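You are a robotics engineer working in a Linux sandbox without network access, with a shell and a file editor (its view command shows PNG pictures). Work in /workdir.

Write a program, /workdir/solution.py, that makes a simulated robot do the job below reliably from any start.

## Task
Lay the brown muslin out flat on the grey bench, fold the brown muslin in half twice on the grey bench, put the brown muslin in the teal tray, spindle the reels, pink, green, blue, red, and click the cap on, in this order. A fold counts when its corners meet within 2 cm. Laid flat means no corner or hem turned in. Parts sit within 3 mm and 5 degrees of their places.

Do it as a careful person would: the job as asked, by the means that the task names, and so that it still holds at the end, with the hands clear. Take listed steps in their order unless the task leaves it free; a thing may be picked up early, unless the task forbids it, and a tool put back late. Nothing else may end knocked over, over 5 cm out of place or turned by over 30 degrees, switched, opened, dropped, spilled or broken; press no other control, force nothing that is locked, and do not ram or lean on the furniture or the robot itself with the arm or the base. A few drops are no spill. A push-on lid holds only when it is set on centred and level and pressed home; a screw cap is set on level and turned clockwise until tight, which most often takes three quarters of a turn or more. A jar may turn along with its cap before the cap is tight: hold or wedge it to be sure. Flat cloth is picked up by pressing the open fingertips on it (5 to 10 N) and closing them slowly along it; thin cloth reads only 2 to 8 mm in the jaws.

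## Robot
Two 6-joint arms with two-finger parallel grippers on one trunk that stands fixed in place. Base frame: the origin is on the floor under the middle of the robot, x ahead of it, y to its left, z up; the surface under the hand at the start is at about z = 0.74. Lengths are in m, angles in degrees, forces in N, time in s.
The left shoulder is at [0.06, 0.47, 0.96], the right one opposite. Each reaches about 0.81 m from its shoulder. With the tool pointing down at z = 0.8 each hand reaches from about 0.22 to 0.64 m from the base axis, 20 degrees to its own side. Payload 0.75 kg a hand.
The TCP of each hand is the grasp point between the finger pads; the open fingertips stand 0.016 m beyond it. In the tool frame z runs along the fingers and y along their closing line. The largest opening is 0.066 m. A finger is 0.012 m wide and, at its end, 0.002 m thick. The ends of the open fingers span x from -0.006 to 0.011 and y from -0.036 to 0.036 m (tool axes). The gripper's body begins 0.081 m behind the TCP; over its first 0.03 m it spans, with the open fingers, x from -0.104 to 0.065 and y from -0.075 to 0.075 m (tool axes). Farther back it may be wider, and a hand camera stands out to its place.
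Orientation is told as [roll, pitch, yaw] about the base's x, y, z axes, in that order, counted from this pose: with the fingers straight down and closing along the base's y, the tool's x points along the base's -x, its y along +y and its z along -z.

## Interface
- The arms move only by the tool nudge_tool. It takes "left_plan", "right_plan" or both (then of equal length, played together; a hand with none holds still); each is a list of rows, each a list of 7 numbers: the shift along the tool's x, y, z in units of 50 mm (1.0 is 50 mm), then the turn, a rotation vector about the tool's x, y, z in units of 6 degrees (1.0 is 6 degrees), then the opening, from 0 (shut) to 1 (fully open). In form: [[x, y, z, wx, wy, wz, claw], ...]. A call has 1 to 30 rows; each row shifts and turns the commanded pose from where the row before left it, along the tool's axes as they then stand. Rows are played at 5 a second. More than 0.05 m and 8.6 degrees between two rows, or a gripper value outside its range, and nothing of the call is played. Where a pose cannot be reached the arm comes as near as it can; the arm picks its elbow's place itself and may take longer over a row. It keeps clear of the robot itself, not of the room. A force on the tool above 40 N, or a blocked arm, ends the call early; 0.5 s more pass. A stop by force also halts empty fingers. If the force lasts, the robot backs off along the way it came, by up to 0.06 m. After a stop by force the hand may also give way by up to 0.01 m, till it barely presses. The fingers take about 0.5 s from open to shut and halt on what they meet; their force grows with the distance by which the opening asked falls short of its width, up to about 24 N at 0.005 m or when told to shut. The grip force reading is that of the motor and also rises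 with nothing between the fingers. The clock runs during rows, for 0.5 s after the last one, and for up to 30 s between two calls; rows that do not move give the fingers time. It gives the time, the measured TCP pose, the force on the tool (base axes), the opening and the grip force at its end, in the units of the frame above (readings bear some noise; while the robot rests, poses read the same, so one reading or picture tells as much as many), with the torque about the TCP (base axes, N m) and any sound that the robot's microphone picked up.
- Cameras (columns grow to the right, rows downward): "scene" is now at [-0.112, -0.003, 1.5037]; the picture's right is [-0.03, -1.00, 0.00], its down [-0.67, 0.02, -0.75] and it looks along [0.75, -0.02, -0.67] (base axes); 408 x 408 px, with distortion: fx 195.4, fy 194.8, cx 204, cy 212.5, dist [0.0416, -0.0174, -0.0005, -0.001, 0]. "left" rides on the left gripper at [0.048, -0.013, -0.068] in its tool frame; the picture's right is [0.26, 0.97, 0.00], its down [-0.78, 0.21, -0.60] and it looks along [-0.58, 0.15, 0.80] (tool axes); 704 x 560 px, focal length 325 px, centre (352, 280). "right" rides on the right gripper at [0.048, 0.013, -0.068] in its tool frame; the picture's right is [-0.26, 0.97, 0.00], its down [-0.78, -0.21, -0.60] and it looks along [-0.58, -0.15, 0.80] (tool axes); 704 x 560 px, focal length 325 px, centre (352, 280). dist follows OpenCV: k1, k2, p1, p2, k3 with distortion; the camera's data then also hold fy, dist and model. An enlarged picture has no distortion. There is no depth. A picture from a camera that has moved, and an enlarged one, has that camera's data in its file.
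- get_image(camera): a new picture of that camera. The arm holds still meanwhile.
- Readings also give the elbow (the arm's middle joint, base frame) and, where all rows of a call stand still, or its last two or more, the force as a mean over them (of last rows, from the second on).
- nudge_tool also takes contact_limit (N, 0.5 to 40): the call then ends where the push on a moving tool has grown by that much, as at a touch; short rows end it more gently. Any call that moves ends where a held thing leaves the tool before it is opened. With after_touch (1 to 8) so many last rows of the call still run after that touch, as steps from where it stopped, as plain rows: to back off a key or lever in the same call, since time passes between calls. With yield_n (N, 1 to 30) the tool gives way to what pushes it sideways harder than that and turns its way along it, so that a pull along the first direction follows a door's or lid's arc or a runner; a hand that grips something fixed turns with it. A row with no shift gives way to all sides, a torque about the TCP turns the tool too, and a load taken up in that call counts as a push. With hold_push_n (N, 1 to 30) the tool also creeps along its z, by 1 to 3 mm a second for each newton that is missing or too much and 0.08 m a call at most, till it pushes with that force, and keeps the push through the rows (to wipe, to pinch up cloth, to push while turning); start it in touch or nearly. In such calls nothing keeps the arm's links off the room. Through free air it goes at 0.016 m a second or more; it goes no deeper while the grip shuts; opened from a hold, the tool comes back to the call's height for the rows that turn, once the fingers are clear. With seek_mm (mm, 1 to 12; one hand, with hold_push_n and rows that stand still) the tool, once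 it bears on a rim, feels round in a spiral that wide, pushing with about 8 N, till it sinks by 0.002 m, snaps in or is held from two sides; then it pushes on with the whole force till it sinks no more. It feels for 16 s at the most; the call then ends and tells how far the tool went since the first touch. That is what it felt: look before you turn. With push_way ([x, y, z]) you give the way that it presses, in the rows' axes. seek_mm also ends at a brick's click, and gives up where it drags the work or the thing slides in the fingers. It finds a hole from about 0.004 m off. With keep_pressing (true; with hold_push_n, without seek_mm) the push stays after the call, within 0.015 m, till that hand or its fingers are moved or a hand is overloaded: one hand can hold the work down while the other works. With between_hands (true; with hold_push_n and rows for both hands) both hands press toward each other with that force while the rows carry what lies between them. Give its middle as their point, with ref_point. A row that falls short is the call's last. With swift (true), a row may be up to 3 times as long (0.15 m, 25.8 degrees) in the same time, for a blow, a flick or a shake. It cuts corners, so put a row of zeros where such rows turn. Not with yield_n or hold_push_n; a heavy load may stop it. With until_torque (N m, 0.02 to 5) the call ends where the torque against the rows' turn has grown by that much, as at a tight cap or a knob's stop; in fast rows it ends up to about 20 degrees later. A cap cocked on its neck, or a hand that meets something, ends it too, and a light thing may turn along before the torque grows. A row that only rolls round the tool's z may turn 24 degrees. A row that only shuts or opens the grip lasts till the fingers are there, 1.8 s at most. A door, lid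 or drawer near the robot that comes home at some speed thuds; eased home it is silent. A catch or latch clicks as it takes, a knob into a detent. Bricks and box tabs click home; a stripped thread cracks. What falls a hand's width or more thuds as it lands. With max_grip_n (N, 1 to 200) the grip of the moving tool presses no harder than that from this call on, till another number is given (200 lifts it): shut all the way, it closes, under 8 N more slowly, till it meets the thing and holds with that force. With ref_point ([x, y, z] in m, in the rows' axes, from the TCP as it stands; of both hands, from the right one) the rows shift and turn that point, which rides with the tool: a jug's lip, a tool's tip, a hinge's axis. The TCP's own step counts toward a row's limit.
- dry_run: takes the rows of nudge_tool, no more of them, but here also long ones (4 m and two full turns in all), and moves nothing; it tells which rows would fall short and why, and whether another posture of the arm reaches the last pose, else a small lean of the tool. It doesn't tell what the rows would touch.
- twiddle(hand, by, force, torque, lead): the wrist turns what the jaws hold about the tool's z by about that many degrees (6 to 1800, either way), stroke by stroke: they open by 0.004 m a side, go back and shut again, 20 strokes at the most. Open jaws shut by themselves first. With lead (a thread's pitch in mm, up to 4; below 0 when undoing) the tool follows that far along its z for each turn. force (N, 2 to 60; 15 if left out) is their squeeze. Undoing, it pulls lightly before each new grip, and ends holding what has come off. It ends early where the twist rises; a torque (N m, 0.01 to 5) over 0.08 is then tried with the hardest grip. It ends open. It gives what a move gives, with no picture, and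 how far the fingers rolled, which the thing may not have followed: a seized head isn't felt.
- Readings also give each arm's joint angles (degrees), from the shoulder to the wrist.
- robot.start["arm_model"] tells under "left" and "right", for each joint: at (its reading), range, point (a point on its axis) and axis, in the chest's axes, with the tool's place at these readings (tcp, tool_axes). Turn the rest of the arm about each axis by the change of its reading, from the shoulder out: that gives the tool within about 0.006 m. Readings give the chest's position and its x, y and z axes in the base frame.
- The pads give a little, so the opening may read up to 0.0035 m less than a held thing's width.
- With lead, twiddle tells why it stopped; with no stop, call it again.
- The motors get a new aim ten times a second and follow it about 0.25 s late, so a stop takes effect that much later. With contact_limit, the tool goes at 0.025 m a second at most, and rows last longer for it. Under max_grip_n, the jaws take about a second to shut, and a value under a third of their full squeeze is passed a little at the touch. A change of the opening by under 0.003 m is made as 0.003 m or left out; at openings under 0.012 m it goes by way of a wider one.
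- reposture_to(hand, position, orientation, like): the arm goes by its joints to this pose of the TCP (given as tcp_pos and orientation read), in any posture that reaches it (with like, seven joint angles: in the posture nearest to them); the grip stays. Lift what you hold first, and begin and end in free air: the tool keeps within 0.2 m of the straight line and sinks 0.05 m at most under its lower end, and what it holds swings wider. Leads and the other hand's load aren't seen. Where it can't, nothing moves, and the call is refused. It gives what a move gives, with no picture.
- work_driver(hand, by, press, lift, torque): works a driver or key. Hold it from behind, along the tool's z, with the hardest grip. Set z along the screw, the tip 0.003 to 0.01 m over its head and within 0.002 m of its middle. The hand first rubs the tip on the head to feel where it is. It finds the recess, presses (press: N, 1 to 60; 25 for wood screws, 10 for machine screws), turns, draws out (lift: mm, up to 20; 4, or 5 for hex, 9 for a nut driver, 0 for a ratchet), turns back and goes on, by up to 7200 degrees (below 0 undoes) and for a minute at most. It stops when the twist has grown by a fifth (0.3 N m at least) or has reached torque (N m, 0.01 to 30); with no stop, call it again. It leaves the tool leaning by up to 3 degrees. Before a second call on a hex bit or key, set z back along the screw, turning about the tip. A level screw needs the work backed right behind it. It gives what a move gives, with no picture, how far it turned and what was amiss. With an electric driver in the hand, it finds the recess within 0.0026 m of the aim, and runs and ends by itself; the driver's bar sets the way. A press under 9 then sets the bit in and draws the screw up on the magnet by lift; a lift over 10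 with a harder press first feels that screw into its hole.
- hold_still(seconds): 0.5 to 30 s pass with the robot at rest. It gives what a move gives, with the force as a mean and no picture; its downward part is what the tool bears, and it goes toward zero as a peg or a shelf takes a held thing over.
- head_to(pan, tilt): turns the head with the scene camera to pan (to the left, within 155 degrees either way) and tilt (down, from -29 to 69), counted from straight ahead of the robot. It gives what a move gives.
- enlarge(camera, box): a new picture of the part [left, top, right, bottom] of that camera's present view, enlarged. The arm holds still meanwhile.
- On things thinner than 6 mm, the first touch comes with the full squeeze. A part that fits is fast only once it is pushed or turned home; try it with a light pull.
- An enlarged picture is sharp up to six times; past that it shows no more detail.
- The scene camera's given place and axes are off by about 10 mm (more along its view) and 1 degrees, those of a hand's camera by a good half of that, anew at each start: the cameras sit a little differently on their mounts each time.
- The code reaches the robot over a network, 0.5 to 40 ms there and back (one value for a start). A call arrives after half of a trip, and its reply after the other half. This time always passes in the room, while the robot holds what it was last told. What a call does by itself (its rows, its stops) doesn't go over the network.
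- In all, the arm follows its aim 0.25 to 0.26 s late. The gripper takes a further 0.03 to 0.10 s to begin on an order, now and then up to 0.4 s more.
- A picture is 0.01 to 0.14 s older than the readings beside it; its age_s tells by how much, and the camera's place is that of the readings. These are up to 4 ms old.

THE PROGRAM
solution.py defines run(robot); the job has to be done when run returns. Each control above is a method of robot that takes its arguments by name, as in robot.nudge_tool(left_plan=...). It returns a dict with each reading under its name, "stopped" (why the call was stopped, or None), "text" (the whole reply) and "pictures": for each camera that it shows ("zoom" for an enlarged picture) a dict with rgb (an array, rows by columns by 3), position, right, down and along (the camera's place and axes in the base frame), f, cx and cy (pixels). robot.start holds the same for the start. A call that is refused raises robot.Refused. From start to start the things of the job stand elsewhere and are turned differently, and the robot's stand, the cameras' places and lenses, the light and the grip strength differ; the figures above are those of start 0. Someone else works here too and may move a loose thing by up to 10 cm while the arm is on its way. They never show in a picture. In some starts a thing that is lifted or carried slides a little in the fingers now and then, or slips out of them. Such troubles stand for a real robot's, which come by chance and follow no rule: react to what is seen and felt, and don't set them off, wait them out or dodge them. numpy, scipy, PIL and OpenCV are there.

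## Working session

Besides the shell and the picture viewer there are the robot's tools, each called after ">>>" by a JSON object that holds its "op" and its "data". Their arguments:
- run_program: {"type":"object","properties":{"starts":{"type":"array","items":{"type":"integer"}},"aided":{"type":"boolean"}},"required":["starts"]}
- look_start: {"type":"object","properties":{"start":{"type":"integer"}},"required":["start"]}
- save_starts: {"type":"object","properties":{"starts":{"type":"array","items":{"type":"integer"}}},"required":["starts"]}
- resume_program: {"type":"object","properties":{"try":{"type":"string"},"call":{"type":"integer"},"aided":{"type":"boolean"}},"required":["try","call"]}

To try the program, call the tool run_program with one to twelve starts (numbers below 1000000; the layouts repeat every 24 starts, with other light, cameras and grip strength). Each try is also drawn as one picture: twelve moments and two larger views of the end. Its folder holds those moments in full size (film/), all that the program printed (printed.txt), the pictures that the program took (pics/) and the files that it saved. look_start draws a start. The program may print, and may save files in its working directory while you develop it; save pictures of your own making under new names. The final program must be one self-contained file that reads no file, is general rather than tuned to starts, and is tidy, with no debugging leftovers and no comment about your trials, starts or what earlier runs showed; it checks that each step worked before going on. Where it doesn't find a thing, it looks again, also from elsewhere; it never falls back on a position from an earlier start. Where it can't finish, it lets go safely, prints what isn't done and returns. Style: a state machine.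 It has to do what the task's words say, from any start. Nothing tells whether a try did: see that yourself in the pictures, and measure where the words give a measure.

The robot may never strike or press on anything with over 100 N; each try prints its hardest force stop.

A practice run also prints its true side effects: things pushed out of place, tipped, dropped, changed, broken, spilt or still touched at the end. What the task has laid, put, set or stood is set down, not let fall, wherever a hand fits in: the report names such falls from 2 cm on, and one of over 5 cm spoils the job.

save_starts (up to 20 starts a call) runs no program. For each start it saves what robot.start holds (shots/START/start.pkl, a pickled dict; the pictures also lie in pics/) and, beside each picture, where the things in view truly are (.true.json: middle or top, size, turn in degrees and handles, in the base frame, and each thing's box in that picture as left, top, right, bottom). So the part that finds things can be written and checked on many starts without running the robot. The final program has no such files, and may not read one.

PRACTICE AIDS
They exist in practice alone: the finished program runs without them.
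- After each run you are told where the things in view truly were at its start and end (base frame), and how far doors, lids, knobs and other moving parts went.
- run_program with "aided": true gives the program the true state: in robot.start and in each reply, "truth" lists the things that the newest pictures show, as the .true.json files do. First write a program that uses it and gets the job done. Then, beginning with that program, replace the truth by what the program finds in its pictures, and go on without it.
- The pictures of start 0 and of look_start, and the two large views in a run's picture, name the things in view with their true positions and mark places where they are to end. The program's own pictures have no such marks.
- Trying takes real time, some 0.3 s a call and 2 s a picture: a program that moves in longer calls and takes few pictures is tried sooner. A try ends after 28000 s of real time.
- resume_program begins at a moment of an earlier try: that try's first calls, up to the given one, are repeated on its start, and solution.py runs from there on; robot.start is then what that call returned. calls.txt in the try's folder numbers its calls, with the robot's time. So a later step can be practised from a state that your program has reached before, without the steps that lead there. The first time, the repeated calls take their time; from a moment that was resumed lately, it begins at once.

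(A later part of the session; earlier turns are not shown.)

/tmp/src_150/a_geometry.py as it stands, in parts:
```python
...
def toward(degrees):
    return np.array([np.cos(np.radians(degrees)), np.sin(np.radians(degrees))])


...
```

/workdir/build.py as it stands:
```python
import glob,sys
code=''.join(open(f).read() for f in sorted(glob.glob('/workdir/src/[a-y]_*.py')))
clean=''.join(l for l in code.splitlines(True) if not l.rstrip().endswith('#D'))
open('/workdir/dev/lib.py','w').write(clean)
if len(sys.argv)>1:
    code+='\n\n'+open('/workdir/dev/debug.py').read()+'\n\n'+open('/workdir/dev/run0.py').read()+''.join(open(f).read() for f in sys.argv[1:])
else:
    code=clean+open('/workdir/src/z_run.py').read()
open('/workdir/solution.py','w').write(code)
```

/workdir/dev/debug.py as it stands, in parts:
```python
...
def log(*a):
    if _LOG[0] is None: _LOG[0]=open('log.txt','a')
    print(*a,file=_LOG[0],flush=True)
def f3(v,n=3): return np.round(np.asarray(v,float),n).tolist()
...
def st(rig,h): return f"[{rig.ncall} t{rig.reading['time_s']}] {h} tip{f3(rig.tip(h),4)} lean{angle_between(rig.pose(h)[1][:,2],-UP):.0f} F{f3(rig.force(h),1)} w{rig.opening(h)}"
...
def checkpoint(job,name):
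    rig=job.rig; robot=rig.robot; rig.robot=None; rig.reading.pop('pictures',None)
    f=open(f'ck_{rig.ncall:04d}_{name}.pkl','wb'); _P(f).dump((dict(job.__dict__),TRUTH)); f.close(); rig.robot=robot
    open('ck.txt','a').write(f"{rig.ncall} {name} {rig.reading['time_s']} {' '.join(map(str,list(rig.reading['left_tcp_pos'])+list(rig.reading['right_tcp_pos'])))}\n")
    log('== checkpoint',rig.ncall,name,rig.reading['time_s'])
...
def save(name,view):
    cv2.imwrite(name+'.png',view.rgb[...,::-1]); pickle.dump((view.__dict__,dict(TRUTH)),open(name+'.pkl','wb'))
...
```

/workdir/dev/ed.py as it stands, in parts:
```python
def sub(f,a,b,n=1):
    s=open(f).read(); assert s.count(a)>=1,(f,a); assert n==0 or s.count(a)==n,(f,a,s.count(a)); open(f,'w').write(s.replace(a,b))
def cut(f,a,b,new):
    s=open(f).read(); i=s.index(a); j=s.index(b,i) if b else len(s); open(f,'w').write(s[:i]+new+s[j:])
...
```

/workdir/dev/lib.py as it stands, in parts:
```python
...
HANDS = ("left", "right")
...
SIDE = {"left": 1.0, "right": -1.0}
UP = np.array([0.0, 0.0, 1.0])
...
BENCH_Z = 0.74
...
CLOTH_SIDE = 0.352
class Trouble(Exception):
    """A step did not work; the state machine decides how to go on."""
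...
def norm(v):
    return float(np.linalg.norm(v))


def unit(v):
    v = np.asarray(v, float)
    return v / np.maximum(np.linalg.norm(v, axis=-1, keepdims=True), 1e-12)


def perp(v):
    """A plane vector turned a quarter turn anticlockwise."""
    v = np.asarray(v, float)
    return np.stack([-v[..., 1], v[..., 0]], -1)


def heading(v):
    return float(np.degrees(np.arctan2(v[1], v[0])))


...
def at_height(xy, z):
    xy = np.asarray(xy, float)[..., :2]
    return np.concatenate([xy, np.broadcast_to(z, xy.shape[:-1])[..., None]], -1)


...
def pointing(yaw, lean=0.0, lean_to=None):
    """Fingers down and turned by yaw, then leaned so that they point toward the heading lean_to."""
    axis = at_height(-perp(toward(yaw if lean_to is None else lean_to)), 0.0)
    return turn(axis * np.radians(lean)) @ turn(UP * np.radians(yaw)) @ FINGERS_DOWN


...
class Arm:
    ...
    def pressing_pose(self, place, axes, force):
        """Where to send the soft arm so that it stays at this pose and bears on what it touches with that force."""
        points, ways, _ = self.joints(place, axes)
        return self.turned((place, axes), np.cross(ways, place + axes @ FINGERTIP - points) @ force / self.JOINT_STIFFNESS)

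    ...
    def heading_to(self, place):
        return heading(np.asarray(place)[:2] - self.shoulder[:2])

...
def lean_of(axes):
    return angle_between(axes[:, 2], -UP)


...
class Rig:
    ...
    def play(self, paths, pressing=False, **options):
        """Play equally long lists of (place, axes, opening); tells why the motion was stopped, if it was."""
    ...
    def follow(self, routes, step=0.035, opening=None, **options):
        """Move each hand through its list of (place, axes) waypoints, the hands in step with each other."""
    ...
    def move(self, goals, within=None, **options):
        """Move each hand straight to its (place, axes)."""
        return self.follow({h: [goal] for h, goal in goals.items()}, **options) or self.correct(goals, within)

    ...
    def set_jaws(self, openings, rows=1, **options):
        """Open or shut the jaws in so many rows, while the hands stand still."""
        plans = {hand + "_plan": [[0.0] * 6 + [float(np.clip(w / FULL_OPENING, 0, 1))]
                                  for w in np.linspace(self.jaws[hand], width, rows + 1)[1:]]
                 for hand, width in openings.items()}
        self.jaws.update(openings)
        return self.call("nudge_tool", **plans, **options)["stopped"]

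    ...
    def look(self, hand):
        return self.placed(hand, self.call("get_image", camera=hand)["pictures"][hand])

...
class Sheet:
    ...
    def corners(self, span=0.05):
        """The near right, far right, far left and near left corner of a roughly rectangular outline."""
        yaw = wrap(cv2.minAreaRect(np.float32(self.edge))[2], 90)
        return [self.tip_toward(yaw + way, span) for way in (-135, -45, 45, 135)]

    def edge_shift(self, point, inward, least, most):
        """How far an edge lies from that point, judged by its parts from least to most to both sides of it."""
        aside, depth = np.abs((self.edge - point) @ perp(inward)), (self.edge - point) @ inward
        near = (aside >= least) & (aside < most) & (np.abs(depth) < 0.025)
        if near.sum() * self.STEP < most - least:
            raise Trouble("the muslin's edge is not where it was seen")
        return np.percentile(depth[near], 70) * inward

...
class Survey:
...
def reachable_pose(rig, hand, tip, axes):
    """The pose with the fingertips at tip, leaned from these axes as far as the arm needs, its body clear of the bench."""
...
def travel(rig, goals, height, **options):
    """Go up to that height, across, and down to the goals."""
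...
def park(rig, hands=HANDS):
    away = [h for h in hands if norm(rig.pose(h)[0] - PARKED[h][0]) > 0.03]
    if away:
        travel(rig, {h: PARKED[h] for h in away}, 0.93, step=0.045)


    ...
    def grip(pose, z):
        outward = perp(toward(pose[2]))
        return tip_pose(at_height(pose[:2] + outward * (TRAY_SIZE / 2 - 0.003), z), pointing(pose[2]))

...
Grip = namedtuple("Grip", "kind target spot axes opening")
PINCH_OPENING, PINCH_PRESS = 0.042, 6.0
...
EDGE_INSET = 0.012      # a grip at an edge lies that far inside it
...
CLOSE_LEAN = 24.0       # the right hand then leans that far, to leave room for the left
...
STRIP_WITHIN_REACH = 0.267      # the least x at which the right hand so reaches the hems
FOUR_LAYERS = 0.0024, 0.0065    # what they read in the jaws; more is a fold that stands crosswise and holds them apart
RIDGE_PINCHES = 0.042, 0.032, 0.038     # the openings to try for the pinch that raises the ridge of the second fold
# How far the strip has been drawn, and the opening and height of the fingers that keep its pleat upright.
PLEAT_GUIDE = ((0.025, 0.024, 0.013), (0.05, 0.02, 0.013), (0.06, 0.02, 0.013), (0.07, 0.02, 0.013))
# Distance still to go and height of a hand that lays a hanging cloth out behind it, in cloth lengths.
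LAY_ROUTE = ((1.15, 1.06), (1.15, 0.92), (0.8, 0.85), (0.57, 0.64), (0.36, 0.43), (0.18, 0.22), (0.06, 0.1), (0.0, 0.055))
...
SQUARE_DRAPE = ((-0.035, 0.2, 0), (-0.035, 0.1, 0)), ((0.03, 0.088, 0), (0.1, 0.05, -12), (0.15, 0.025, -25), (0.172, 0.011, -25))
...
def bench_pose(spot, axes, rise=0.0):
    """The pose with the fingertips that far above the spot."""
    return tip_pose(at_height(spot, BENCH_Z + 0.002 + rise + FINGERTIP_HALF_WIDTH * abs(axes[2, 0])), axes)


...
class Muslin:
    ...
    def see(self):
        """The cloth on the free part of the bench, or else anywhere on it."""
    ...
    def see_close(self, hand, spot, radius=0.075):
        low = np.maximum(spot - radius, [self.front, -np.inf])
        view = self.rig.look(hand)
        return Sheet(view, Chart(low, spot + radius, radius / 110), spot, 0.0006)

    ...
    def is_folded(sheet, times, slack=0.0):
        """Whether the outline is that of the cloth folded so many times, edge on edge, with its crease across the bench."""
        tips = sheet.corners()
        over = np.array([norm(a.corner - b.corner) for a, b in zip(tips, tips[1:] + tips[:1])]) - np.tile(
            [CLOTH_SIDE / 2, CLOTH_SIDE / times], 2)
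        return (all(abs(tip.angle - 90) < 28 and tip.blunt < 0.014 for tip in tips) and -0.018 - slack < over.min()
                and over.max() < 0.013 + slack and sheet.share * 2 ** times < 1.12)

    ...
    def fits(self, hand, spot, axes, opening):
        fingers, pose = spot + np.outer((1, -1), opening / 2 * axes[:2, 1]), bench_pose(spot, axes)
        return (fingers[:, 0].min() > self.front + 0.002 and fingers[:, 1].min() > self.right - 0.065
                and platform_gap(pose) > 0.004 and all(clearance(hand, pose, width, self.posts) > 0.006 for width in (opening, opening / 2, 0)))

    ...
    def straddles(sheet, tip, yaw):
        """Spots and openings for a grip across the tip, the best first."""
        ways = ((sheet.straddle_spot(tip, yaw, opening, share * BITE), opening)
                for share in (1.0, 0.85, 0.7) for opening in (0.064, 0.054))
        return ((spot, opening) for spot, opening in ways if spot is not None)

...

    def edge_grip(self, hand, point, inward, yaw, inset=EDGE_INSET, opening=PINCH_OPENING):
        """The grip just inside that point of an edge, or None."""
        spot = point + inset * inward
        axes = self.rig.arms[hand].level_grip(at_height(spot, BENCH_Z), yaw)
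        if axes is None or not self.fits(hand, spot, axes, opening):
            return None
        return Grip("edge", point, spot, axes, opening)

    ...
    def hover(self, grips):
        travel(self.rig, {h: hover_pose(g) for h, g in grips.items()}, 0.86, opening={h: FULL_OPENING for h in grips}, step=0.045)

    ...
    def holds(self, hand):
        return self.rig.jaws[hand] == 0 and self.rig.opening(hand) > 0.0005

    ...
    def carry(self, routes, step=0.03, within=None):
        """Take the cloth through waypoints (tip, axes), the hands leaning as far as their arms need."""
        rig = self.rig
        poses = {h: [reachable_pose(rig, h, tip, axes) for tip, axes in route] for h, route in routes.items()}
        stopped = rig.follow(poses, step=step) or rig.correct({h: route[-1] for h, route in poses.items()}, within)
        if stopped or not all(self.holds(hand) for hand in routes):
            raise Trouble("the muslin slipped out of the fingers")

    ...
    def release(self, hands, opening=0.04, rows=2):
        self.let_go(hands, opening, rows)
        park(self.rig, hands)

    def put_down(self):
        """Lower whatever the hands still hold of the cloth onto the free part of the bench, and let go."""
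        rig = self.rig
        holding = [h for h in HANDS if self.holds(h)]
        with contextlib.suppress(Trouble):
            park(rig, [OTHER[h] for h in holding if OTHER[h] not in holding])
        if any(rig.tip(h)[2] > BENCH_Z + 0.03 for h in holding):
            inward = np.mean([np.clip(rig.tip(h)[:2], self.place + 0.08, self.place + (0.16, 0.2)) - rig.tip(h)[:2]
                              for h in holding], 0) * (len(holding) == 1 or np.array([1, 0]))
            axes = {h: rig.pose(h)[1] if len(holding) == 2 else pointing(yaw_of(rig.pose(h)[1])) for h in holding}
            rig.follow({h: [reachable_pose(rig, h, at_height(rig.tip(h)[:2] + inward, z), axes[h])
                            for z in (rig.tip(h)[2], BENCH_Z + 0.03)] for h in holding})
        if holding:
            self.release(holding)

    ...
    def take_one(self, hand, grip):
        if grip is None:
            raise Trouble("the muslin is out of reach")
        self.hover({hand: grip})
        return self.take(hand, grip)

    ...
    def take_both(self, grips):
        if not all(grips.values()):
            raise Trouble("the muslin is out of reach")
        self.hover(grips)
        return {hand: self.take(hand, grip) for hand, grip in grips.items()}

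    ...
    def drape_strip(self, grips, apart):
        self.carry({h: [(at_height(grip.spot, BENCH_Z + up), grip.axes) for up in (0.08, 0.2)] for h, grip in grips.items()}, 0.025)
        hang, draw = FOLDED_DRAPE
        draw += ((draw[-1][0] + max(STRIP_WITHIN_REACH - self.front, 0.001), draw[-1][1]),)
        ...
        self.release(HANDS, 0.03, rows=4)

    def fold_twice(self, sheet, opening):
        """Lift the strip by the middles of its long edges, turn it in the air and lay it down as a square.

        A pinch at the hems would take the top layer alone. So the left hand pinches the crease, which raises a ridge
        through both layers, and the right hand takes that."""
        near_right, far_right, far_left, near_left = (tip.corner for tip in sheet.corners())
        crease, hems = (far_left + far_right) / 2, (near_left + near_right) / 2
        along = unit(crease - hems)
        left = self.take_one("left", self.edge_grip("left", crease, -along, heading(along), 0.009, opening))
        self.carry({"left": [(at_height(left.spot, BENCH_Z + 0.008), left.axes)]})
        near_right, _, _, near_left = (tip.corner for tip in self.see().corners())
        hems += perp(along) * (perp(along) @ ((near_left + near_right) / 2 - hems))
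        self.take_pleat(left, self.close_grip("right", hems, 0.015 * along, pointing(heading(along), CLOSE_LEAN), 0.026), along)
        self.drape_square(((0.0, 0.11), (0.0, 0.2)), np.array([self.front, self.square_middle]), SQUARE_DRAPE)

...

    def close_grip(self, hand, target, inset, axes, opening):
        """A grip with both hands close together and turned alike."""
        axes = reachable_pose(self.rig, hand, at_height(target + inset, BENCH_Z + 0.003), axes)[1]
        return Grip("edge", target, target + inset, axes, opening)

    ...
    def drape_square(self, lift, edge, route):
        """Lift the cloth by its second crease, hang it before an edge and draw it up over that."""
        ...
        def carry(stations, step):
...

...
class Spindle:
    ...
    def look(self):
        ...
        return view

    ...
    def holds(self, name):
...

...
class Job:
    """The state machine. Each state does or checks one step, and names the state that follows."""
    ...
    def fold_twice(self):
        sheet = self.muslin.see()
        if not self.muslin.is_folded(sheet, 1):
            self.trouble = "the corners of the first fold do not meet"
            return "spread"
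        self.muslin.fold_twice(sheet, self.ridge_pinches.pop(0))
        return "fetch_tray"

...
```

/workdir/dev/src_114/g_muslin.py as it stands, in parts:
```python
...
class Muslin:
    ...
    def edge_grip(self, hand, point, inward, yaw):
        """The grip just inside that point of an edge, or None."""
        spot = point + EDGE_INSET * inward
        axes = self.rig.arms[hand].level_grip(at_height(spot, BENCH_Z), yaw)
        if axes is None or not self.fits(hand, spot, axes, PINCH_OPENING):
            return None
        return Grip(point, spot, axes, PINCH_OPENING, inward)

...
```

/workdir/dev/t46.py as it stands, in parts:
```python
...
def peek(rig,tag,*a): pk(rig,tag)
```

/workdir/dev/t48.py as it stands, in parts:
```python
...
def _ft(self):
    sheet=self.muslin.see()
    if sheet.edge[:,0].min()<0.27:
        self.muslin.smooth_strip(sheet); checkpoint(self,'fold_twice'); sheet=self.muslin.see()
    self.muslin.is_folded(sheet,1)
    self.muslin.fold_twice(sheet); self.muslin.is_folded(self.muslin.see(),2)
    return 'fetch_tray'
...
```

```bash
cd /workdir; cat dev/run0.py; cat dev/t61.py; cat dev/ed.py; sed -n '/checkpoint .* spread 774/,/checkpoint .* spread 836/p' runs/155_start13/log.txt | cut -c1-200
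```

```text
def run(robot):
    job=Job.__new__(Job)
    if not restore(job,robot): job.__init__(robot)
    t0=job.rig.reading['time_s']
    while job.state!='done' and not STOP(job,job.rig.reading['time_s']-t0):
        try: job.step()
        except Exception: log(traceback.format_exc()); return
        checkpoint(job,job.state)
def STOP(job,t): return job.state!='fold_twice' or t>5
def _pop():
    L=open('/workdir/dev/queue.txt').read().splitlines(); open('/workdir/dev/queue.txt','w').write('\n'.join(L[1:])); return eval('dict('+L[0]+')')
def f2(self,sheet,o=None):
    V=_pop(); log(V); rig=self.rig; self.square_middle=min(self.right+0.088,0.03)
    near_right, far_right, far_left, near_left = (tip.corner for tip in sheet.corners())
    crease, hems = (far_left + far_right) / 2, (near_left + near_right) / 2
    along = unit(crease - hems); L0=norm(near_left-near_right)
    def pk(tag):
        a,_,_,b=(tip.corner for tip in self.see().corners()); log('>>',tag,f3(1000*(L0-norm(a-b)),0),st(rig,'left'))
    left = self.take_one("left", self.edge_grip("left", crease, -along, heading(along), 0.009, V['left']))
    for k in range(V['n']):
        self.carry({"left": [(at_height(left.spot+p*along, BENCH_Z + 0.008), left.axes) for p in (0,V['pull'])]},0.02)
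        pk('pulled')
        if k==V['n']-1: break
        self.carry({"left": [(at_height(left.spot+p*along, BENCH_Z + 0.005), left.axes) for p in (-V['back'],)]},0.015)
        down = bench_pose(left.spot-V['back']*along, left.axes)
        rig.follow({"left": [down, rig.arms["left"].pressing_pose(*down, -0.7 * 5 * UP)]}, step=0.008, pressing=True)
        rig.set_jaws({"left": V['reopen']}, rows=7, **pushing_down(rig, "left", 5))
        rig.follow({"left": [bench_pose(left.spot, left.axes, rise) for rise in (0.0, 0.015)]}, step=0.012)
        pk('undone')
        self.pinch("left",left,PINCH_PRESS)
Muslin.fold_twice=f2
def ft(self):
    self.muslin.fold_twice(self.muslin.see()); return 'fetch_tray'
Job.fold_twice=ft
def sub(f,a,b,n=1):
    s=open(f).read(); assert s.count(a)>=1,(f,a); assert n==0 or s.count(a)==n,(f,a,s.count(a)); open(f,'w').write(s.replace(a,b))
def cut(f,a,b,new):
    s=open(f).read(); i=s.index(a); j=s.index(b,i) if b else len(s); open(f,'w').write(s[:i]+new+s[j:])
A,B,C,D,E,F,G,H,Y=['/workdir/src/'+x+'.py' for x in 'a_geometry b_rig c_vision d_calibration e_handling f_parts g_muslin h_spindle y_job'.split()]
== checkpoint 562 spread 774.4
s563 share 0.55 (0.279,-0.104 a107 c2.0 b0.0) (0.473,-0.117 a90 c0.0 b1.6) (0.469,0.236 a100 c1.1 b0.0) (0.294,0.242 a95 c0.5 b0.0)
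     true [[0.31, -0.117, 0.743], [0.28, -0.108, 0.741], [0.292, 0.244, 0.741], [0.312, 0.237, 0.742]] open 0.52 top 0.755
  pressed edge [0.352, 0.228] yaw -92 [569 t783.4] left tip[0.3509, 0.2275, 0.7448] lean0 F[0.9, -3.2, 7.0] w0.0421
  shut [571 t787.8] left tip[0.3515, 0.2277, 0.7624] lean0 F[-0.5, 0.0, -2.8] w0.0023
  pressed edge [0.338, -0.096] yaw 88 [578 t792.9] right tip[0.3384, -0.0963, 0.7445] lean0 F[0.4, 0.5, 10.2] w0.0417
  shut [580 t802.7] right tip[0.3401, -0.0957, 0.7637] lean0 F[0.6, 0.3, -2.3] w0.002
  lay fine 0.322
== checkpoint 584 overhang 812.5
s585 share 0.39 (0.283,-0.048 a89 c6.8 b0.0) (0.520,0.096 a88 c0.8 b0.0) (0.341,0.326 a70 c7.3 b9.0) (0.279,0.287 a122 c1.9 b0.0)
     true [[0.251, -0.05, 0.751], [0.515, 0.094, 0.749], [0.257, 0.326, 0.742], [0.233, 0.29, 0.737]] open 0.54 top 0.769
  press [589 t820.6] left tip[0.4472, 0.258, 0.7427] lean2 F[-4.9, 4.4, 17.4] w0.0086
   STOP 593 stopped in row 4 (right hand): the force on the tool passed its limit at 40 N (the readings are from after the stop); the commanded pose is now the me
  press [593 t828.1] right tip[0.4174, -0.0208, 0.7463] lean32 F[-0.8, -1.8, 4.4] w0.007
   STOP 594 stopped in row 5 (right hand): the force on the tool passed its limit at 40 N (the readings are from after the stop); the commanded pose is now the me
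  drawn [594 t829.5] left tip[0.4747, 0.2649, 0.7428] lean2 F[5.8, -1.0, -0.5] w0.009 [594 t829.5] right tip[0.4255, -0.0171, 0.7466] lean31 F[0.7, 0.9, -0.1] w0.007
== checkpoint 596 move_tray_aside 836.1
  tray [0.419, 0.574, 0.943] true [0.42, 0.575, 0.755]
== checkpoint 597 spread 836.1
```

```bash
cd /workdir; cp -r src /tmp/src_166; python - <<'E'
exec(open('/workdir/dev/ed.py').read())
# fold 2: fast pull and funnel
cut(G,'RIDGE_PINCHES = ','# Distance still to go','''PLEAT_PULL = 0.05       # the crease is drawn that far along the bench to raise a pleat
PLEAT_TAKE_UP = 0.047   # a pleat that stands at the middle of the hems shortens them by at least that much
# Opening and height of fingers that close in on a pleat.
PLEAT_FUNNEL = ((0.05, 0.024), (0.034, 0.021), (0.022, 0.017), (0.015, 0.013))
''')
cut(G,'    def fold_twice(self, sheet, opening):','    def close_grip(','''    def raise_pleat(self, sheet):
        """Pinch the middle of the first crease and draw it along the bench, which raises a pleat through both layers.

        Gives the right hand's grip at the other end of the pleat."""
        near_right, far_right, far_left, near_left = (tip.corner for tip in sheet.corners())
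        crease = (far_left + far_right) / 2
        along = unit(crease - (near_left + near_right) / 2)
        left = self.take_one("left", self.edge_grip("left", crease, -along, heading(along), 0.009))
        start = self.rig.tip("left")[:2]
        self.carry({"left": [(at_height(start + way * along, BENCH_Z + 0.008), left.axes) for way in (0.0, PLEAT_PULL)]}, 0.02)
        near_right, _, _, near_left = (tip.corner for tip in self.see().corners())
        log('  pleat', f3(CLOTH_SIDE - norm(near_left - near_right)))  #D
        if CLOTH_SIDE - norm(near_left - near_right) < PLEAT_TAKE_UP:
            raise Trouble("no upright pleat has risen in the middle of the strip")
        return self.close_grip("right", (near_left + near_right) / 2, 0.015 * along, pointing(heading(along), CLOSE_LEAN), PLEAT_FUNNEL[0][0])

    def take_pleat(self, grip):
        """Shut the right hand's fingers round the pleat without pressing on it, which would drag the top layer.

        They narrow as they come down, which stands the pleat upright, and shut at its foot."""
        rig = self.rig
        self.hover({"right": grip})
        spot = grip.spot + self.see_close("right", grip.spot).edge_shift(grip.target, unit(grip.spot - grip.target), 0.03, 0.06)
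        funnel = [(*bench_pose(spot, grip.axes, rise), width) for width, rise in PLEAT_FUNNEL for _ in range(2)]
        for rise in (0.003, 0.001):
            rig.move({"right": funnel[0][:2]}, within=0.0015, opening={"right": grip.opening}, step=0.015)
            rig.play({"right": funnel[2:]})
            save(f'g{rig.ncall:03d}', rig.look("right"))  #D
            rig.move({"right": bench_pose(spot, grip.axes, rise)}, within=0.0015, step=0.005)
            rig.set_jaws({"right": 0.0})
            log('  pleat shut', st(rig, "right")); save(f'g{rig.ncall:03d}', rig.look("right"))  #D
            if FOUR_LAYERS[0] <= rig.opening("right") <= FOUR_LAYERS[1]:
                return
            rig.set_jaws({"right": funnel[-1][2]})
        raise Trouble("the fingers did not catch all layers")

    def fold_twice(self, sheet):
        """Lift the strip by the middles of its long edges, turn it in the air and lay it down as a square.

        A pinch at the hems would take the top layer alone, so the right hand takes a pleat that the left has raised."""
        self.take_pleat(self.raise_pleat(sheet))
        peek(self.rig, 'ridge')  #D
        checkpoint(JOB[0], 'gripped2')  #D
        self.drape_square(((0.0, 0.11), (0.0, 0.2)), np.array([self.front, self.square_middle]), SQUARE_DRAPE)

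''')
sub(G,'FOUR_LAYERS = 0.0024, 0.0065 ','FOUR_LAYERS = 0.0024, 0.0075 ')
sub(G,'''    def edge_grip(self, hand, point, inward, yaw, inset=EDGE_INSET, opening=PINCH_OPENING):''','''    def edge_grip(self, hand, point, inward, yaw, inset=EDGE_INSET):''')
sub(G,'''        if axes is None or not self.fits(hand, spot, axes, opening):
            return None
        return Grip("edge", point, spot, axes, opening)''','''        if axes is None or not self.fits(hand, spot, axes, PINCH_OPENING):
            return None
        return Grip("edge", point, spot, axes, PINCH_OPENING)''')
# holding a single layer
sub(G,'self.rig.opening(hand) > 0.0005','self.rig.opening(hand) > 0.0002')
sub(G,'holding = [h for h in HANDS if self.holds(h)]','holding = [h for h in HANDS if rig.jaws[h] == 0]')
sub(Y,'self.muslin.fold_twice(sheet, self.ridge_pinches.pop(0))','self.muslin.fold_twice(sheet)')
E
cat > dev/t62.py <<'E'
def STOP(job,t): return job.state!='fold_twice' or t>5
def _pop():
    L=open('/workdir/dev/queue.txt').read().splitlines(); open('/workdir/dev/queue.txt','w').write('\n'.join(L[1:])); return eval('dict('+L[0]+')')
def strokes(self,sheet,V):
    rig=self.rig; near_right, far_right, far_left, near_left = (tip.corner for tip in sheet.corners())
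    along=unit(far_left-far_right); inward=perp(along); S={}
    for hand,end in (("left",far_left),("right",far_right)):
        spots=[end+V['inset']*inward+SIDE[hand]*along*w for w in np.linspace(-0.04,-0.04+V['way'],3)]
        axes = reachable_pose(rig, hand, at_height(spots[-1], BENCH_Z + 0.002), pointing(rig.arms[hand].heading_to(spots[1])))[1]
        S[hand] = [rig.arms[hand].pressing_pose(*bench_pose(spot, axes), -(2.5 + lean_of(axes) / 10) * UP) for spot in spots]
    travel(rig,{h:(s[0][0]+0.025*UP,s[0][1]) for h,s in S.items()},0.83,opening={h:0.008 for h in HANDS})
    rig.follow({h:s[:1] for h,s in S.items()},step=0.01,pressing=True); log('  press',*[st(rig,h) for h in HANDS])
    rig.follow({h:s[1:] for h,s in S.items()},step=0.008,pressing=True); log('  drawn',*[st(rig,h) for h in HANDS])
    rig.follow({h: [(s[-1][0] + 0.05 * UP, s[-1][1])] for h, s in S.items()}, step=0.015)
    park(rig)
def across(self,sheet,V):
    _,fr,fl,_=sheet.corners(); grips={}
    for hand,tip in (("left",fl),("right",fr)):
        yaw=-SIDE[hand]*V['yaw']
        spot,opening=next(self.straddles(sheet,tip,yaw))
        axes=reachable_pose(self.rig,hand,at_height(spot,BENCH_Z+0.003),pointing(yaw))[1]
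        grips[hand]=Grip("across",tip.point,spot,axes,opening)
    grips=self.take_both(grips); peek(self.rig,'taken')
    self.drape_strip(grips,CLOTH_SIDE-V['less'])
def ft(self):
    m=self.muslin; m.square_middle=min(m.right+0.088,0.03); V=_pop(); log(V)
    for k in range(V['n']):
        sheet=m.see(); log('>> folded',m.is_folded(sheet,1)); peek(self.rig,'before')
        try: m.raise_pleat(sheet); log('>> good')
        except Trouble as t: log('>>',t)
        if k==V['n']-1: break
        m.release(['left']); peek(self.rig,'released')
        globals()[V['how']](m,m.see(),V)
    return 'fetch_tray'
Job.fold_twice=ft
E
printf "how='strokes',n=3,inset=0.012,way=0.026\nhow='across',n=2,yaw=125,less=0.03\n" > dev/queue.txt; python build.py dev/t62.py; python dev/names.py
```

```text
UNDEFINED fold_once RIDGE_PINCHES
UNUSED _copy
UNUSED persistent_id
UNUSED persistent_load
UNUSED reducer_override
```

>>> {"op": "resume_program", "data": {"try": "146_start12", "call": 341, "aided": true}}

```text
start 12: the program ran to its end; ended at 614 s after 55 calls; force stops 0; side effects: ck tray was pushed out of place; picture: runs/167_start12/film.png
truly, at the start (base frame, m): brown muslin middle [0.494, 0.033, 0.765], its own corners [[0.455, 0.028, 0.743], [0.511, -0.055, 0.751], [0.499, 0.109, 0.772], [0.479, 0.162, 0.741]], 17% lying open; grey bench top [0.63, 0.085, 0.74], turned -90.0 degrees; tray top [0.469, 0.299, 0.745], turned -88.0 degrees; pink lace reel middle [0.295, -0.105, 0.756], turned 167.0 degrees; green lace reel middle [0.37, -0.334, 0.756], turned 179.0 degrees; blue lace reel middle [0.344, -0.193, 0.76], turned -66.0 degrees; red lace reel middle [0.32, -0.268, 0.76], turned -90.0 degrees; wooden end cap middle [0.37, -0.09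, 0.749], turned -159.0 degrees; small project board middle [0.42, -0.22, 0.744], turned -90.0 degrees; reel spindle middle [0.51, -0.195, 0.805], turned -90.0 degrees; teal tray middle [0.469, 0.299, 0.755], turned -88.0 degrees
truly, at the end (base frame, m): brown muslin middle [0.466, 0.102, 0.744], its own corners [[0.381, -0.039, 0.748], [0.394, -0.042, 0.741], [0.352, 0.22, 0.748], [0.349, 0.223, 0.741]], 44% lying open; grey bench top [0.63, 0.085, 0.74], turned -90.0 degrees; pink lace reel middle [0.295, -0.105, 0.756], turned 167.0 degrees; green lace reel middle [0.37, -0.334, 0.756], turned 179.0 degrees; blue lace reel middle [0.344, -0.193, 0.76], turned -66.0 degrees; red lace reel middle [0.32, -0.268, 0.76], turned -90.0 degrees; wooden end cap middle [0.37, -0.09, 0.749], turned -159.0 degrees; reel spindle middle [0.51, -0.195, 0.805], turned -90.0 degrees; small project board middle [0.42, -0.22, 0.744], turned -90.0 degrees
```

>>> {"op": "resume_program", "data": {"try": "146_start12", "call": 341, "aided": true}}

```text
start 12: the program ran to its end; ended at 630 s after 64 calls; force stops 0; side effects: ck tray was pushed out of place; ck muslin is still touched; picture: runs/168_start12/film.png
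truly, at the start (base frame, m): brown muslin middle [0.494, 0.033, 0.765], its own corners [[0.455, 0.028, 0.743], [0.511, -0.055, 0.751], [0.499, 0.109, 0.772], [0.479, 0.162, 0.741]], 17% lying open; grey bench top [0.63, 0.085, 0.74], turned -90.0 degrees; tray top [0.469, 0.299, 0.745], turned -88.0 degrees; pink lace reel middle [0.295, -0.105, 0.756], turned 167.0 degrees; green lace reel middle [0.37, -0.334, 0.756], turned 179.0 degrees; blue lace reel middle [0.344, -0.193, 0.76], turned -66.0 degrees; red lace reel middle [0.32, -0.268, 0.76], turned -90.0 degrees; wooden end cap middle [0.37, -0.09, 0.749], turned -159.0 degrees; small project board middle [0.42, -0.22, 0.744], turned -90.0 degrees; reel spindle middle [0.51, -0.195, 0.805], turned -90.0 degrees; teal tray middle [0.469, 0.299, 0.755], turned -88.0 degrees
truly, at the end (base frame, m): brown muslin middle [0.433, 0.107, 0.744], its own corners [[0.34, -0.046, 0.748], [0.356, -0.052, 0.741], [0.359, 0.269, 0.747], [0.365, 0.272, 0.741]], 45% lying open; pink lace reel middle [0.295, -0.105, 0.756], turned 167.0 degrees; green lace reel middle [0.37, -0.334, 0.756], turned 179.0 degrees; blue lace reel middle [0.344, -0.193, 0.76], turned -66.0 degrees; red lace reel middle [0.32, -0.268, 0.76], turned -90.0 degrees; wooden end cap middle [0.37, -0.09, 0.749], turned -159.0 degrees; reel spindle middle [0.51, -0.195, 0.805], turned -90.0 degrees; small project board middle [0.42, -0.22, 0.744], turned -90.0 degrees
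```

```bash
cd /workdir; for r in 167 168; do echo == $r; grep -v -E "^     true|checkpoint" runs/${r}_start12/log.txt | sed -E 's/ low .*//' | cut -c1-250; done; export OMP_NUM_THREADS=1; ALL=1 N=6 CELL=0.0016 python dev/seq.py 167_start12 168_start12
```

```text
== 167
restore /workdir/runs/146_start12/ck_0341_fold_twice.pkl 0.0002
{'how': 'strokes', 'n': 3, 'inset': 0.012, 'way': 0.026}
s342 share 0.51 (0.282,-0.072 a96 c1.7 b4.6) (0.448,-0.068 a103 c1.8 b2.4) (0.463,0.280 a85 c1.1 b0.0) (0.284,0.281 a95 c0.8 b0.0)
   folded 1 [-10.0, -4.0, 3.0, 0.0] 1.01
>> folded True
   before [-13.0, 2.0, 7.0] [2.0, 5.0, -7.0]
  pressed edge [0.444, 0.106] yaw 1 [351 t552.1] left tip[0.4443, 0.1063, 0.7443] lean0 F[-2.2, -0.5, 9.1] w0.0418
  shut [353 t556.3] left tip[0.4434, 0.1061, 0.7638] lean0 F[-0.5, 0.5, -1.2] w0.0018
s356 share 0.47 (0.330,-0.055 a94 c1.2 b4.6) (0.505,-0.054 a103 c1.8 b2.8) (0.496,0.271 a84 c0.7 b0.0) (0.317,0.250 a97 c0.6 b0.0)
  pleat 0.046
>> no upright pleat has risen in the middle of the strip
   released [-13.0, 2.0, 7.0] [-2.0, 8.0, -7.0]
s361 share 0.46 (0.330,-0.055 a94 c1.6 b4.5) (0.504,-0.055 a103 c1.7 b2.9) (0.496,0.272 a82 c0.7 b2.4) (0.316,0.250 a96 c0.9 b0.0)
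   REACH right -9.5 [0.49, -0.016, 0.775]
   REACH right -11.8 [0.49, -0.016, 0.75]
  press [363 t569.2] left tip[0.48, 0.2376, 0.755] lean1 F[-2.5, 2.3, 0.8] w0.0074 [363 t569.2] right tip[0.4863, -0.0224, 0.7618] lean6 F[2.2, 1.7, 0.4] w0.007
   REACH right -11.8 [0.49, -0.02, 0.75]
  drawn [364 t570.8] left tip[0.4795, 0.2626, 0.754] lean2 F[5.1, -2.5, -2.0] w0.0074 [364 t570.8] right tip[0.487, -0.0491, 0.7632] lean6 F[6.6, 7.9, -2.4] w0.007
s367 share 0.47 (0.329,-0.062 a94 c1.8 b5.0) (0.507,-0.068 a89 c1.0 b7.8) (0.496,0.272 a81 c0.7 b2.7) (0.317,0.250 a97 c0.9 b0.0)
   folded 1 [2.0, -11.0, 4.0, -39.0] 0.95
>> folded False
   before [-13.0, 2.0, 7.0] [-1.0, 8.0, -7.0]
  pressed edge [0.496, 0.102] yaw 3 [377 t586.0] left tip[0.4969, 0.1015, 0.7445] lean0 F[1.6, -1.2, 10.9] w0.0421
  shut [379 t590.9] left tip[0.4951, 0.101, 0.7612] lean0 F[0.0, -0.5, -1.9] w0.0018
s382 share 0.43 (0.377,-0.040 a96 c1.2 b4.8) (0.554,-0.059 a94 c2.1 b7.4) (0.527,0.258 a85 c0.6 b2.7) (0.352,0.207 a94 c0.8 b0.0)
  pleat 0.104
>> good
   released [-13.0, 3.0, 7.0] [-3.0, 5.0, -7.0]
s387 share 0.42 (0.377,-0.040 a94 c1.0 b5.2) (0.553,-0.060 a94 c1.9 b7.1) (0.528,0.259 a83 c0.5 b3.1) (0.353,0.206 a95 c0.5 b0.0)
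   REACH right -8.4 [0.533, -0.025, 0.772]
   REACH right -11.5 [0.533, -0.025, 0.747]
  press [389 t604.1] left tip[0.5139, 0.222, 0.7466] lean1 F[-2.1, 0.5, 1.4] w0.0074 [389 t604.1] right tip[0.5323, -0.029, 0.7587] lean14 F[-5.5, -4.7, 1.0] w0.007
   REACH right -7.9 [0.534, -0.028, 0.747]
  drawn [390 t605.7] left tip[0.5088, 0.2463, 0.7454] lean1 F[5.7, -2.6, -1.3] w0.0074 [390 t605.7] right tip[0.5359, -0.0549, 0.7579] lean14 F[7.9, 6.4, -2.5] w0.007
s393 share 0.45 (0.378,-0.040 a94 c1.1 b5.5) (0.553,-0.061 a93 c2.0 b7.8) (0.521,0.283 a80 c0.7 b4.3) (0.350,0.221 a97 c0.7 b0.0)
   folded 1 [1.0, -7.0, 5.0, -89.0] 0.9
>> folded False
   before [-13.0, 3.0, 7.0] [-3.0, 3.0, -7.0]
>> the muslin's edge is not where it was seen
== 168
restore /workdir/runs/146_start12/ck_0341_fold_twice.pkl 0.0002
{'how': 'across', 'n': 2, 'yaw': 125, 'less': 0.03}
s342 share 0.51 (0.282,-0.072 a95 c1.8 b5.0) (0.448,-0.068 a103 c1.8 b2.4) (0.463,0.281 a85 c1.3 b1.9) (0.284,0.281 a95 c0.8 b0.0)
   folded 1 [-10.0, -3.0, 3.0, 1.0] 1.01
>> folded True
   before [-13.0, 2.0, 7.0] [2.0, 5.0, -7.0]
  pressed edge [0.444, 0.106] yaw 1 [351 t552.1] left tip[0.4448, 0.1066, 0.7445] lean0 F[-2.2, 0.8, 7.9] w0.0418
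  shut [353 t556.7] left tip[0.4451, 0.1058, 0.7612] lean0 F[0.9, 0.0, -2.7] w0.0018
s356 share 0.45 (0.317,-0.038 a93 c0.8 b3.8) (0.489,-0.056 a105 c1.8 b3.2) (0.492,0.269 a83 c0.7 b0.0) (0.314,0.242 a95 c0.6 b0.0)
  pleat 0.072
>> good
   released [-13.0, 1.0, 6.0] [-1.0, 7.0, -7.0]
s361 share 0.45 (0.317,-0.039 a93 c0.8 b4.0) (0.488,-0.056 a105 c1.9 b2.9) (0.492,0.270 a82 c0.7 b0.0) (0.312,0.242 a93 c1.0 b2.6)
  pressed across [0.471, 0.252] yaw -125 [366 t573.4] left tip[0.4684, 0.2516, 0.7437] lean0 F[5.2, -3.1, 7.4] w0.065
   STOP 367 stopped in row 6 (left hand): the held thing left the tool; the commanded pose is now the measured one
  shut [369 t580.4] left tip[0.4733, 0.2505, 0.7532] lean0 F[1.1, -0.7, -2.2] w0.0019
  pressed across [0.474, -0.042] yaw 125 [378 t586.7] right tip[0.473, -0.0437, 0.7441] lean3 F[4.7, 3.4, 9.4] w0.0654
  shut [380 t593.0] right tip[0.4742, -0.0421, 0.7593] lean3 F[1.0, 1.1, -3.1] w0.0024
   taken [-13.0, -1.0, 5.0] [2.0, 7.0, -4.0]
   lifted [-5.0, -3.0, -27.0] [17.0, -6.0, 9.0]
   once [-17.0, 3.0, 7.0] [13.0, 3.0, -4.0]
s391 share 0.47 (0.306,-0.071 a99 c2.0 b3.8) (0.459,-0.057 a100 c2.8 b4.0) (0.475,0.292 a47 c1.0 b11.1) (0.300,0.280 a90 c0.9 b5.3)
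   folded 1 [-21.0, -2.0, -1.0, -1.0] 0.94
>> folded False
   before [-17.0, 3.0, 7.0] [13.0, 3.0, -4.0]
  pressed edge [0.449, 0.116] yaw 5 [400 t619.0] left tip[0.4497, 0.1149, 0.7446] lean0 F[-2.5, 1.0, 9.7] w0.0419
  shut [402 t628.1] left tip[0.4519, 0.1135, 0.7636] lean1 F[1.7, -1.5, -2.4] w0.0022
s405 share 0.47 (0.335,-0.048 a97 c2.1 b5.7) (0.502,-0.059 a97 c2.3 b2.1) (0.539,0.265 a80 c0.7 b0.0) (0.359,0.269 a93 c1.1 b2.7)
  pleat 0.034
>> no upright pleat has risen in the middle of the strip
```

View /workdir/view/a.png

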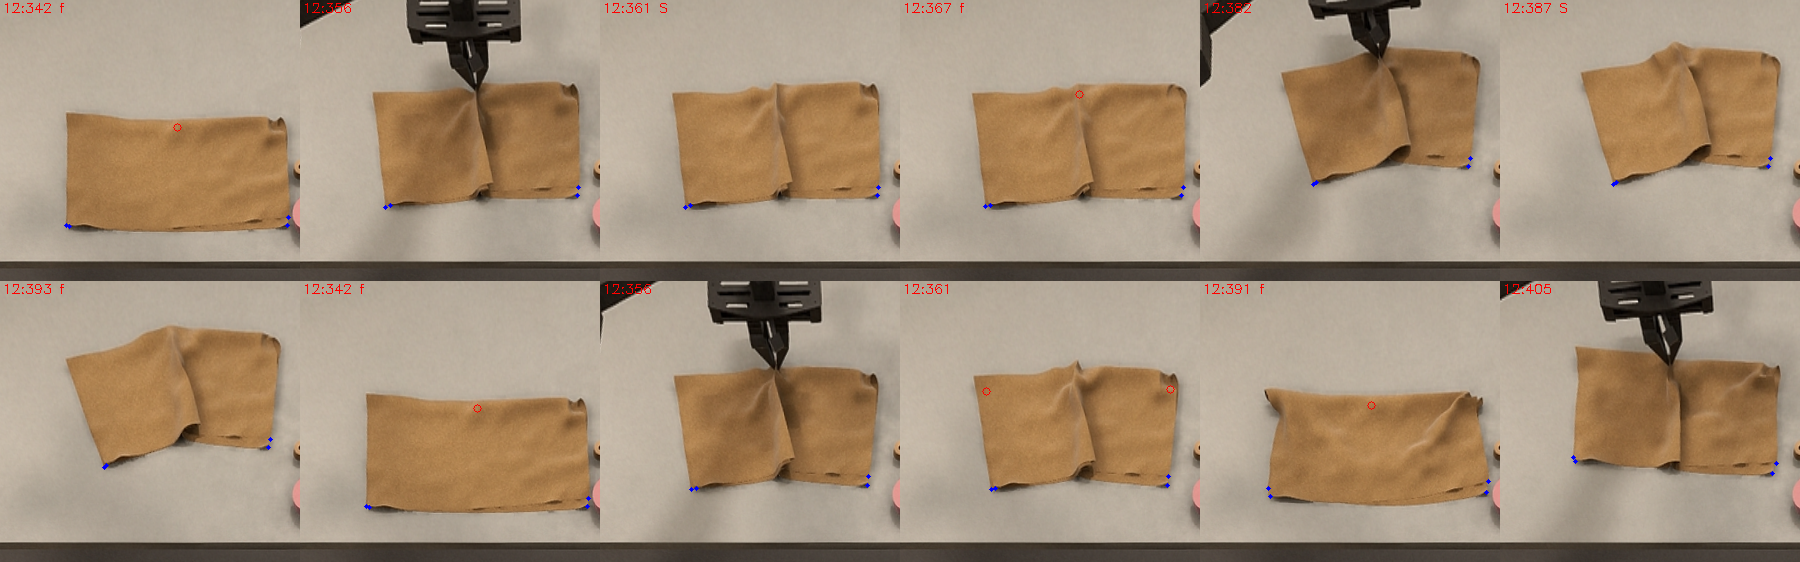

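```bash
cd /workdir; python - <<'E'
exec(open('/workdir/dev/ed.py').read())
T='/workdir/dev/t62.py'
sub(T,"axes = reachable_pose(rig, hand, at_height(spots[-1], BENCH_Z + 0.002), pointing(rig.arms[hand].heading_to(spots[1])))[1]","axes = reachable_pose(rig, hand, at_height(spots[0]+0.01*toward(rig.arms[hand].heading_to(spots[0])), BENCH_Z + 0.002), pointing(rig.arms[hand].heading_to(spots[1])))[1]")
sub(T,"""    travel(rig,{h:(s[0][0]+0.025*UP,s[0][1]) for h,s in S.items()},0.83,opening={h:0.008 for h in HANDS})
    rig.follow({h:s[:1] for h,s in S.items()},step=0.01,pressing=True); log('  press',*[st(rig,h) for h in HANDS])""","""    travel(rig,{h:(s[0][0]+0.025*UP,s[0][1]) for h,s in S.items()},0.83,opening={h:0.008 for h in HANDS})
    for h,s in S.items(): rig.follow({h:s[:1]},step=0.01,pressing=True); log('  press',st(rig,h))""")
E
grep -n -A12 "def pressing_pose" src/a_geometry.py; printf "how='strokes',n=3,inset=0.012,way=0.028\n" > dev/queue.txt; python build.py dev/t62.py
```

```text
235:    def pressing_pose(self, place, axes, force):
236-        """Where to send the soft arm so that it stays at this pose and bears on what it touches with that force."""
237-        points, ways, _ = self.joints(place, axes)
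238-        return self.turned((place, axes), np.cross(ways, place + axes @ FINGERTIP - points) @ force / self.JOINT_STIFFNESS)
239-
240-    def dead_band(self, place):
241-        """How far friction lets each joint trail its command; at the shoulder it grows with the load."""
242-        return np.radians([0.12, 0.25 + 1.1 * norm((place - self.shoulder)[:2]), 0.41, 0.23, 0.25, 0.13])
243-
244-    def turned(self, pose, turns):
245-        """The pose after small turns of the joints."""
246-        points, ways, _ = self.joints(*pose)
247-        return pose[0] + turns @ np.cross(ways, pose[0] - points), turn(turns @ ways) @ pose[1]
```

>>> {"op": "resume_program", "data": {"try": "146_start12", "call": 341, "aided": true}}

```text
start 12: the program ran to its end; ended at 638 s after 66 calls; force stops 0; side effects: ck tray was pushed out of place; ck muslin is still touched; picture: runs/169_start12/film.png
truly, at the start (base frame, m): brown muslin middle [0.494, 0.033, 0.765], its own corners [[0.455, 0.028, 0.743], [0.511, -0.055, 0.751], [0.499, 0.109, 0.772], [0.479, 0.162, 0.741]], 17% lying open; grey bench top [0.63, 0.085, 0.74], turned -90.0 degrees; tray top [0.469, 0.299, 0.745], turned -88.0 degrees; pink lace reel middle [0.295, -0.105, 0.756], turned 167.0 degrees; green lace reel middle [0.37, -0.334, 0.756], turned 179.0 degrees; blue lace reel middle [0.344, -0.193, 0.76], turned -66.0 degrees; red lace reel middle [0.32, -0.268, 0.76], turned -90.0 degrees; wooden end cap middle [0.37, -0.09, 0.749], turned -159.0 degrees; small project board middle [0.42, -0.22, 0.744], turned -90.0 degrees; reel spindle middle [0.51, -0.195, 0.805], turned -90.0 degrees; teal tray middle [0.469, 0.299, 0.755], turned -88.0 degrees
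truly, at the end (base frame, m): brown muslin middle [0.519, 0.085, 0.745], its own corners [[0.437, -0.058, 0.748], [0.45, -0.06, 0.741], [0.407, 0.205, 0.747], [0.404, 0.206, 0.741]], 43% lying open; pink lace reel middle [0.295, -0.105, 0.756], turned 167.0 degrees; green lace reel middle [0.37, -0.334, 0.756], turned 179.0 degrees; blue lace reel middle [0.344, -0.193, 0.76], turned -66.0 degrees; red lace reel middle [0.32, -0.268, 0.76], turned -90.0 degrees; wooden end cap middle [0.37, -0.09, 0.749], turned -159.0 degrees; reel spindle middle [0.51, -0.195, 0.805], turned -90.0 degrees; small project board middle [0.42, -0.22, 0.744], turned -90.0 degrees
```

```bash
cd /workdir; for r in 169; do echo == $r; grep -v -E "^     true|checkpoint" runs/${r}_start12/log.txt | sed -E 's/ low .*//' | cut -c1-250; done; export OMP_NUM_THREADS=1; ALL=1 N=4 CELL=0.0012 python dev/seq.py 169_start12
```

```text
== 169
restore /workdir/runs/146_start12/ck_0341_fold_twice.pkl 0.0002
{'how': 'strokes', 'n': 3, 'inset': 0.012, 'way': 0.028}
s342 share 0.51 (0.282,-0.072 a96 c1.7 b4.6) (0.448,-0.068 a103 c1.8 b2.4) (0.463,0.280 a85 c1.1 b0.0) (0.284,0.281 a95 c0.8 b0.0)
   folded 1 [-10.0, -4.0, 3.0, 0.0] 1.01
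>> folded True
   before [-13.0, 2.0, 7.0] [2.0, 5.0, -7.0]
  pressed edge [0.444, 0.106] yaw 1 [352 t552.9] left tip[0.4441, 0.1073, 0.7445] lean0 F[-0.4, 1.3, 9.5] w0.0419
  shut [354 t561.6] left tip[0.4436, 0.1062, 0.7626] lean0 F[-0.6, 0.5, -2.9] w0.0018
s357 share 0.47 (0.334,-0.057 a95 c1.9 b5.3) (0.507,-0.056 a102 c1.9 b3.0) (0.492,0.270 a83 c0.7 b0.0) (0.313,0.246 a96 c0.7 b0.0)
  pleat 0.049
>> good
   released [-13.0, 2.0, 7.0] [-2.0, 5.0, -6.0]
s362 share 0.46 (0.333,-0.058 a93 c1.7 b6.4) (0.508,-0.056 a102 c2.5 b3.1) (0.492,0.271 a82 c1.2 b0.0) (0.313,0.245 a96 c1.0 b0.0)
  press [364 t574.7] left tip[0.4808, 0.2316, 0.7447] lean0 F[-5.5, 2.8, 15.6] w0.0074
  press [365 t575.9] right tip[0.4969, -0.0172, 0.7452] lean15 F[-0.8, -1.9, 15.7] w0.0072
  drawn [366 t577.4] left tip[0.4772, 0.2512, 0.7452] lean1 F[3.9, -4.1, 6.7] w0.0072 [366 t577.4] right tip[0.4893, -0.0366, 0.7454] lean15 F[3.6, 5.7, 7.8] w0.0069
s369 share 0.51 (0.330,-0.063 a136 c3.0 b0.0) (0.508,-0.081 a92 c1.4 b4.8) (0.497,0.277 a84 c0.6 b2.3) (0.319,0.257 a96 c1.0 b0.0)
   folded 1 [3.0, 6.0, 4.0, -32.0] 1.01
>> folded False
   before [-14.0, 2.0, 6.0] [-1.0, 3.0, -6.0]
  pressed edge [0.495, 0.098] yaw 0 [378 t592.0] left tip[0.4955, 0.0985, 0.7445] lean0 F[4.8, -4.0, 11.5] w0.0419
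  shut [380 t601.5] left tip[0.4914, 0.0973, 0.763] lean1 F[-0.1, 0.1, -2.2] w0.0018
s383 share 0.46 (0.383,-0.062 a95 c1.4 b5.3) (0.560,-0.067 a98 c1.0 b3.2) (0.535,0.257 a87 c0.6 b2.4) (0.358,0.222 a96 c0.7 b0.0)
  pleat 0.066
>> good
   released [-12.0, 2.0, 7.0] [-2.0, 3.0, -6.0]
s388 share 0.45 (0.383,-0.062 a95 c1.2 b5.1) (0.559,-0.067 a98 c1.0 b3.1) (0.534,0.259 a86 c0.5 b2.3) (0.358,0.222 a96 c0.7 b0.0)
  press [390 t614.8] left tip[0.5251, 0.2192, 0.7446] lean0 F[-5.3, 3.8, 15.1] w0.0075
  press [391 t616.1] right tip[0.5445, -0.0278, 0.7463] lean24 F[-4.8, -3.9, 15.4] w0.0072
  drawn [392 t617.7] left tip[0.5202, 0.2374, 0.7454] lean1 F[4.4, -3.9, 6.7] w0.0074 [392 t617.7] right tip[0.5391, -0.0466, 0.7464] lean24 F[4.1, 5.0, 7.3] w0.0067
s395 share 0.49 (0.385,-0.082 a96 c1.3 b4.5) (0.563,-0.086 a96 c1.6 b2.8) (0.539,0.271 a86 c0.8 b2.9) (0.362,0.238 a96 c0.8 b0.0)
   folded 1 [1.0, 6.0, 4.0, -32.0] 0.98
>> folded False
   before [-13.0, 2.0, 7.0] [-2.0, 1.0, -6.0]
  pressed edge [0.55, 0.093] yaw 5 [402 t630.9] left tip[0.5507, 0.0923, 0.7455] lean12 F[5.2, -3.2, 12.0] w0.0419
  shut [404 t635.8] left tip[0.5486, 0.0922, 0.769] lean12 F[6.1, -5.4, -2.7] w0.0018
s407 share 0.44 (0.434,-0.059 a94 c0.9 b6.1) (0.607,-0.066 a104 c1.4 b0.0) (0.578,0.256 a88 c0.3 b0.0) (0.405,0.204 a96 c0.5 b0.0)
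  pleat 0.087
>> good
```

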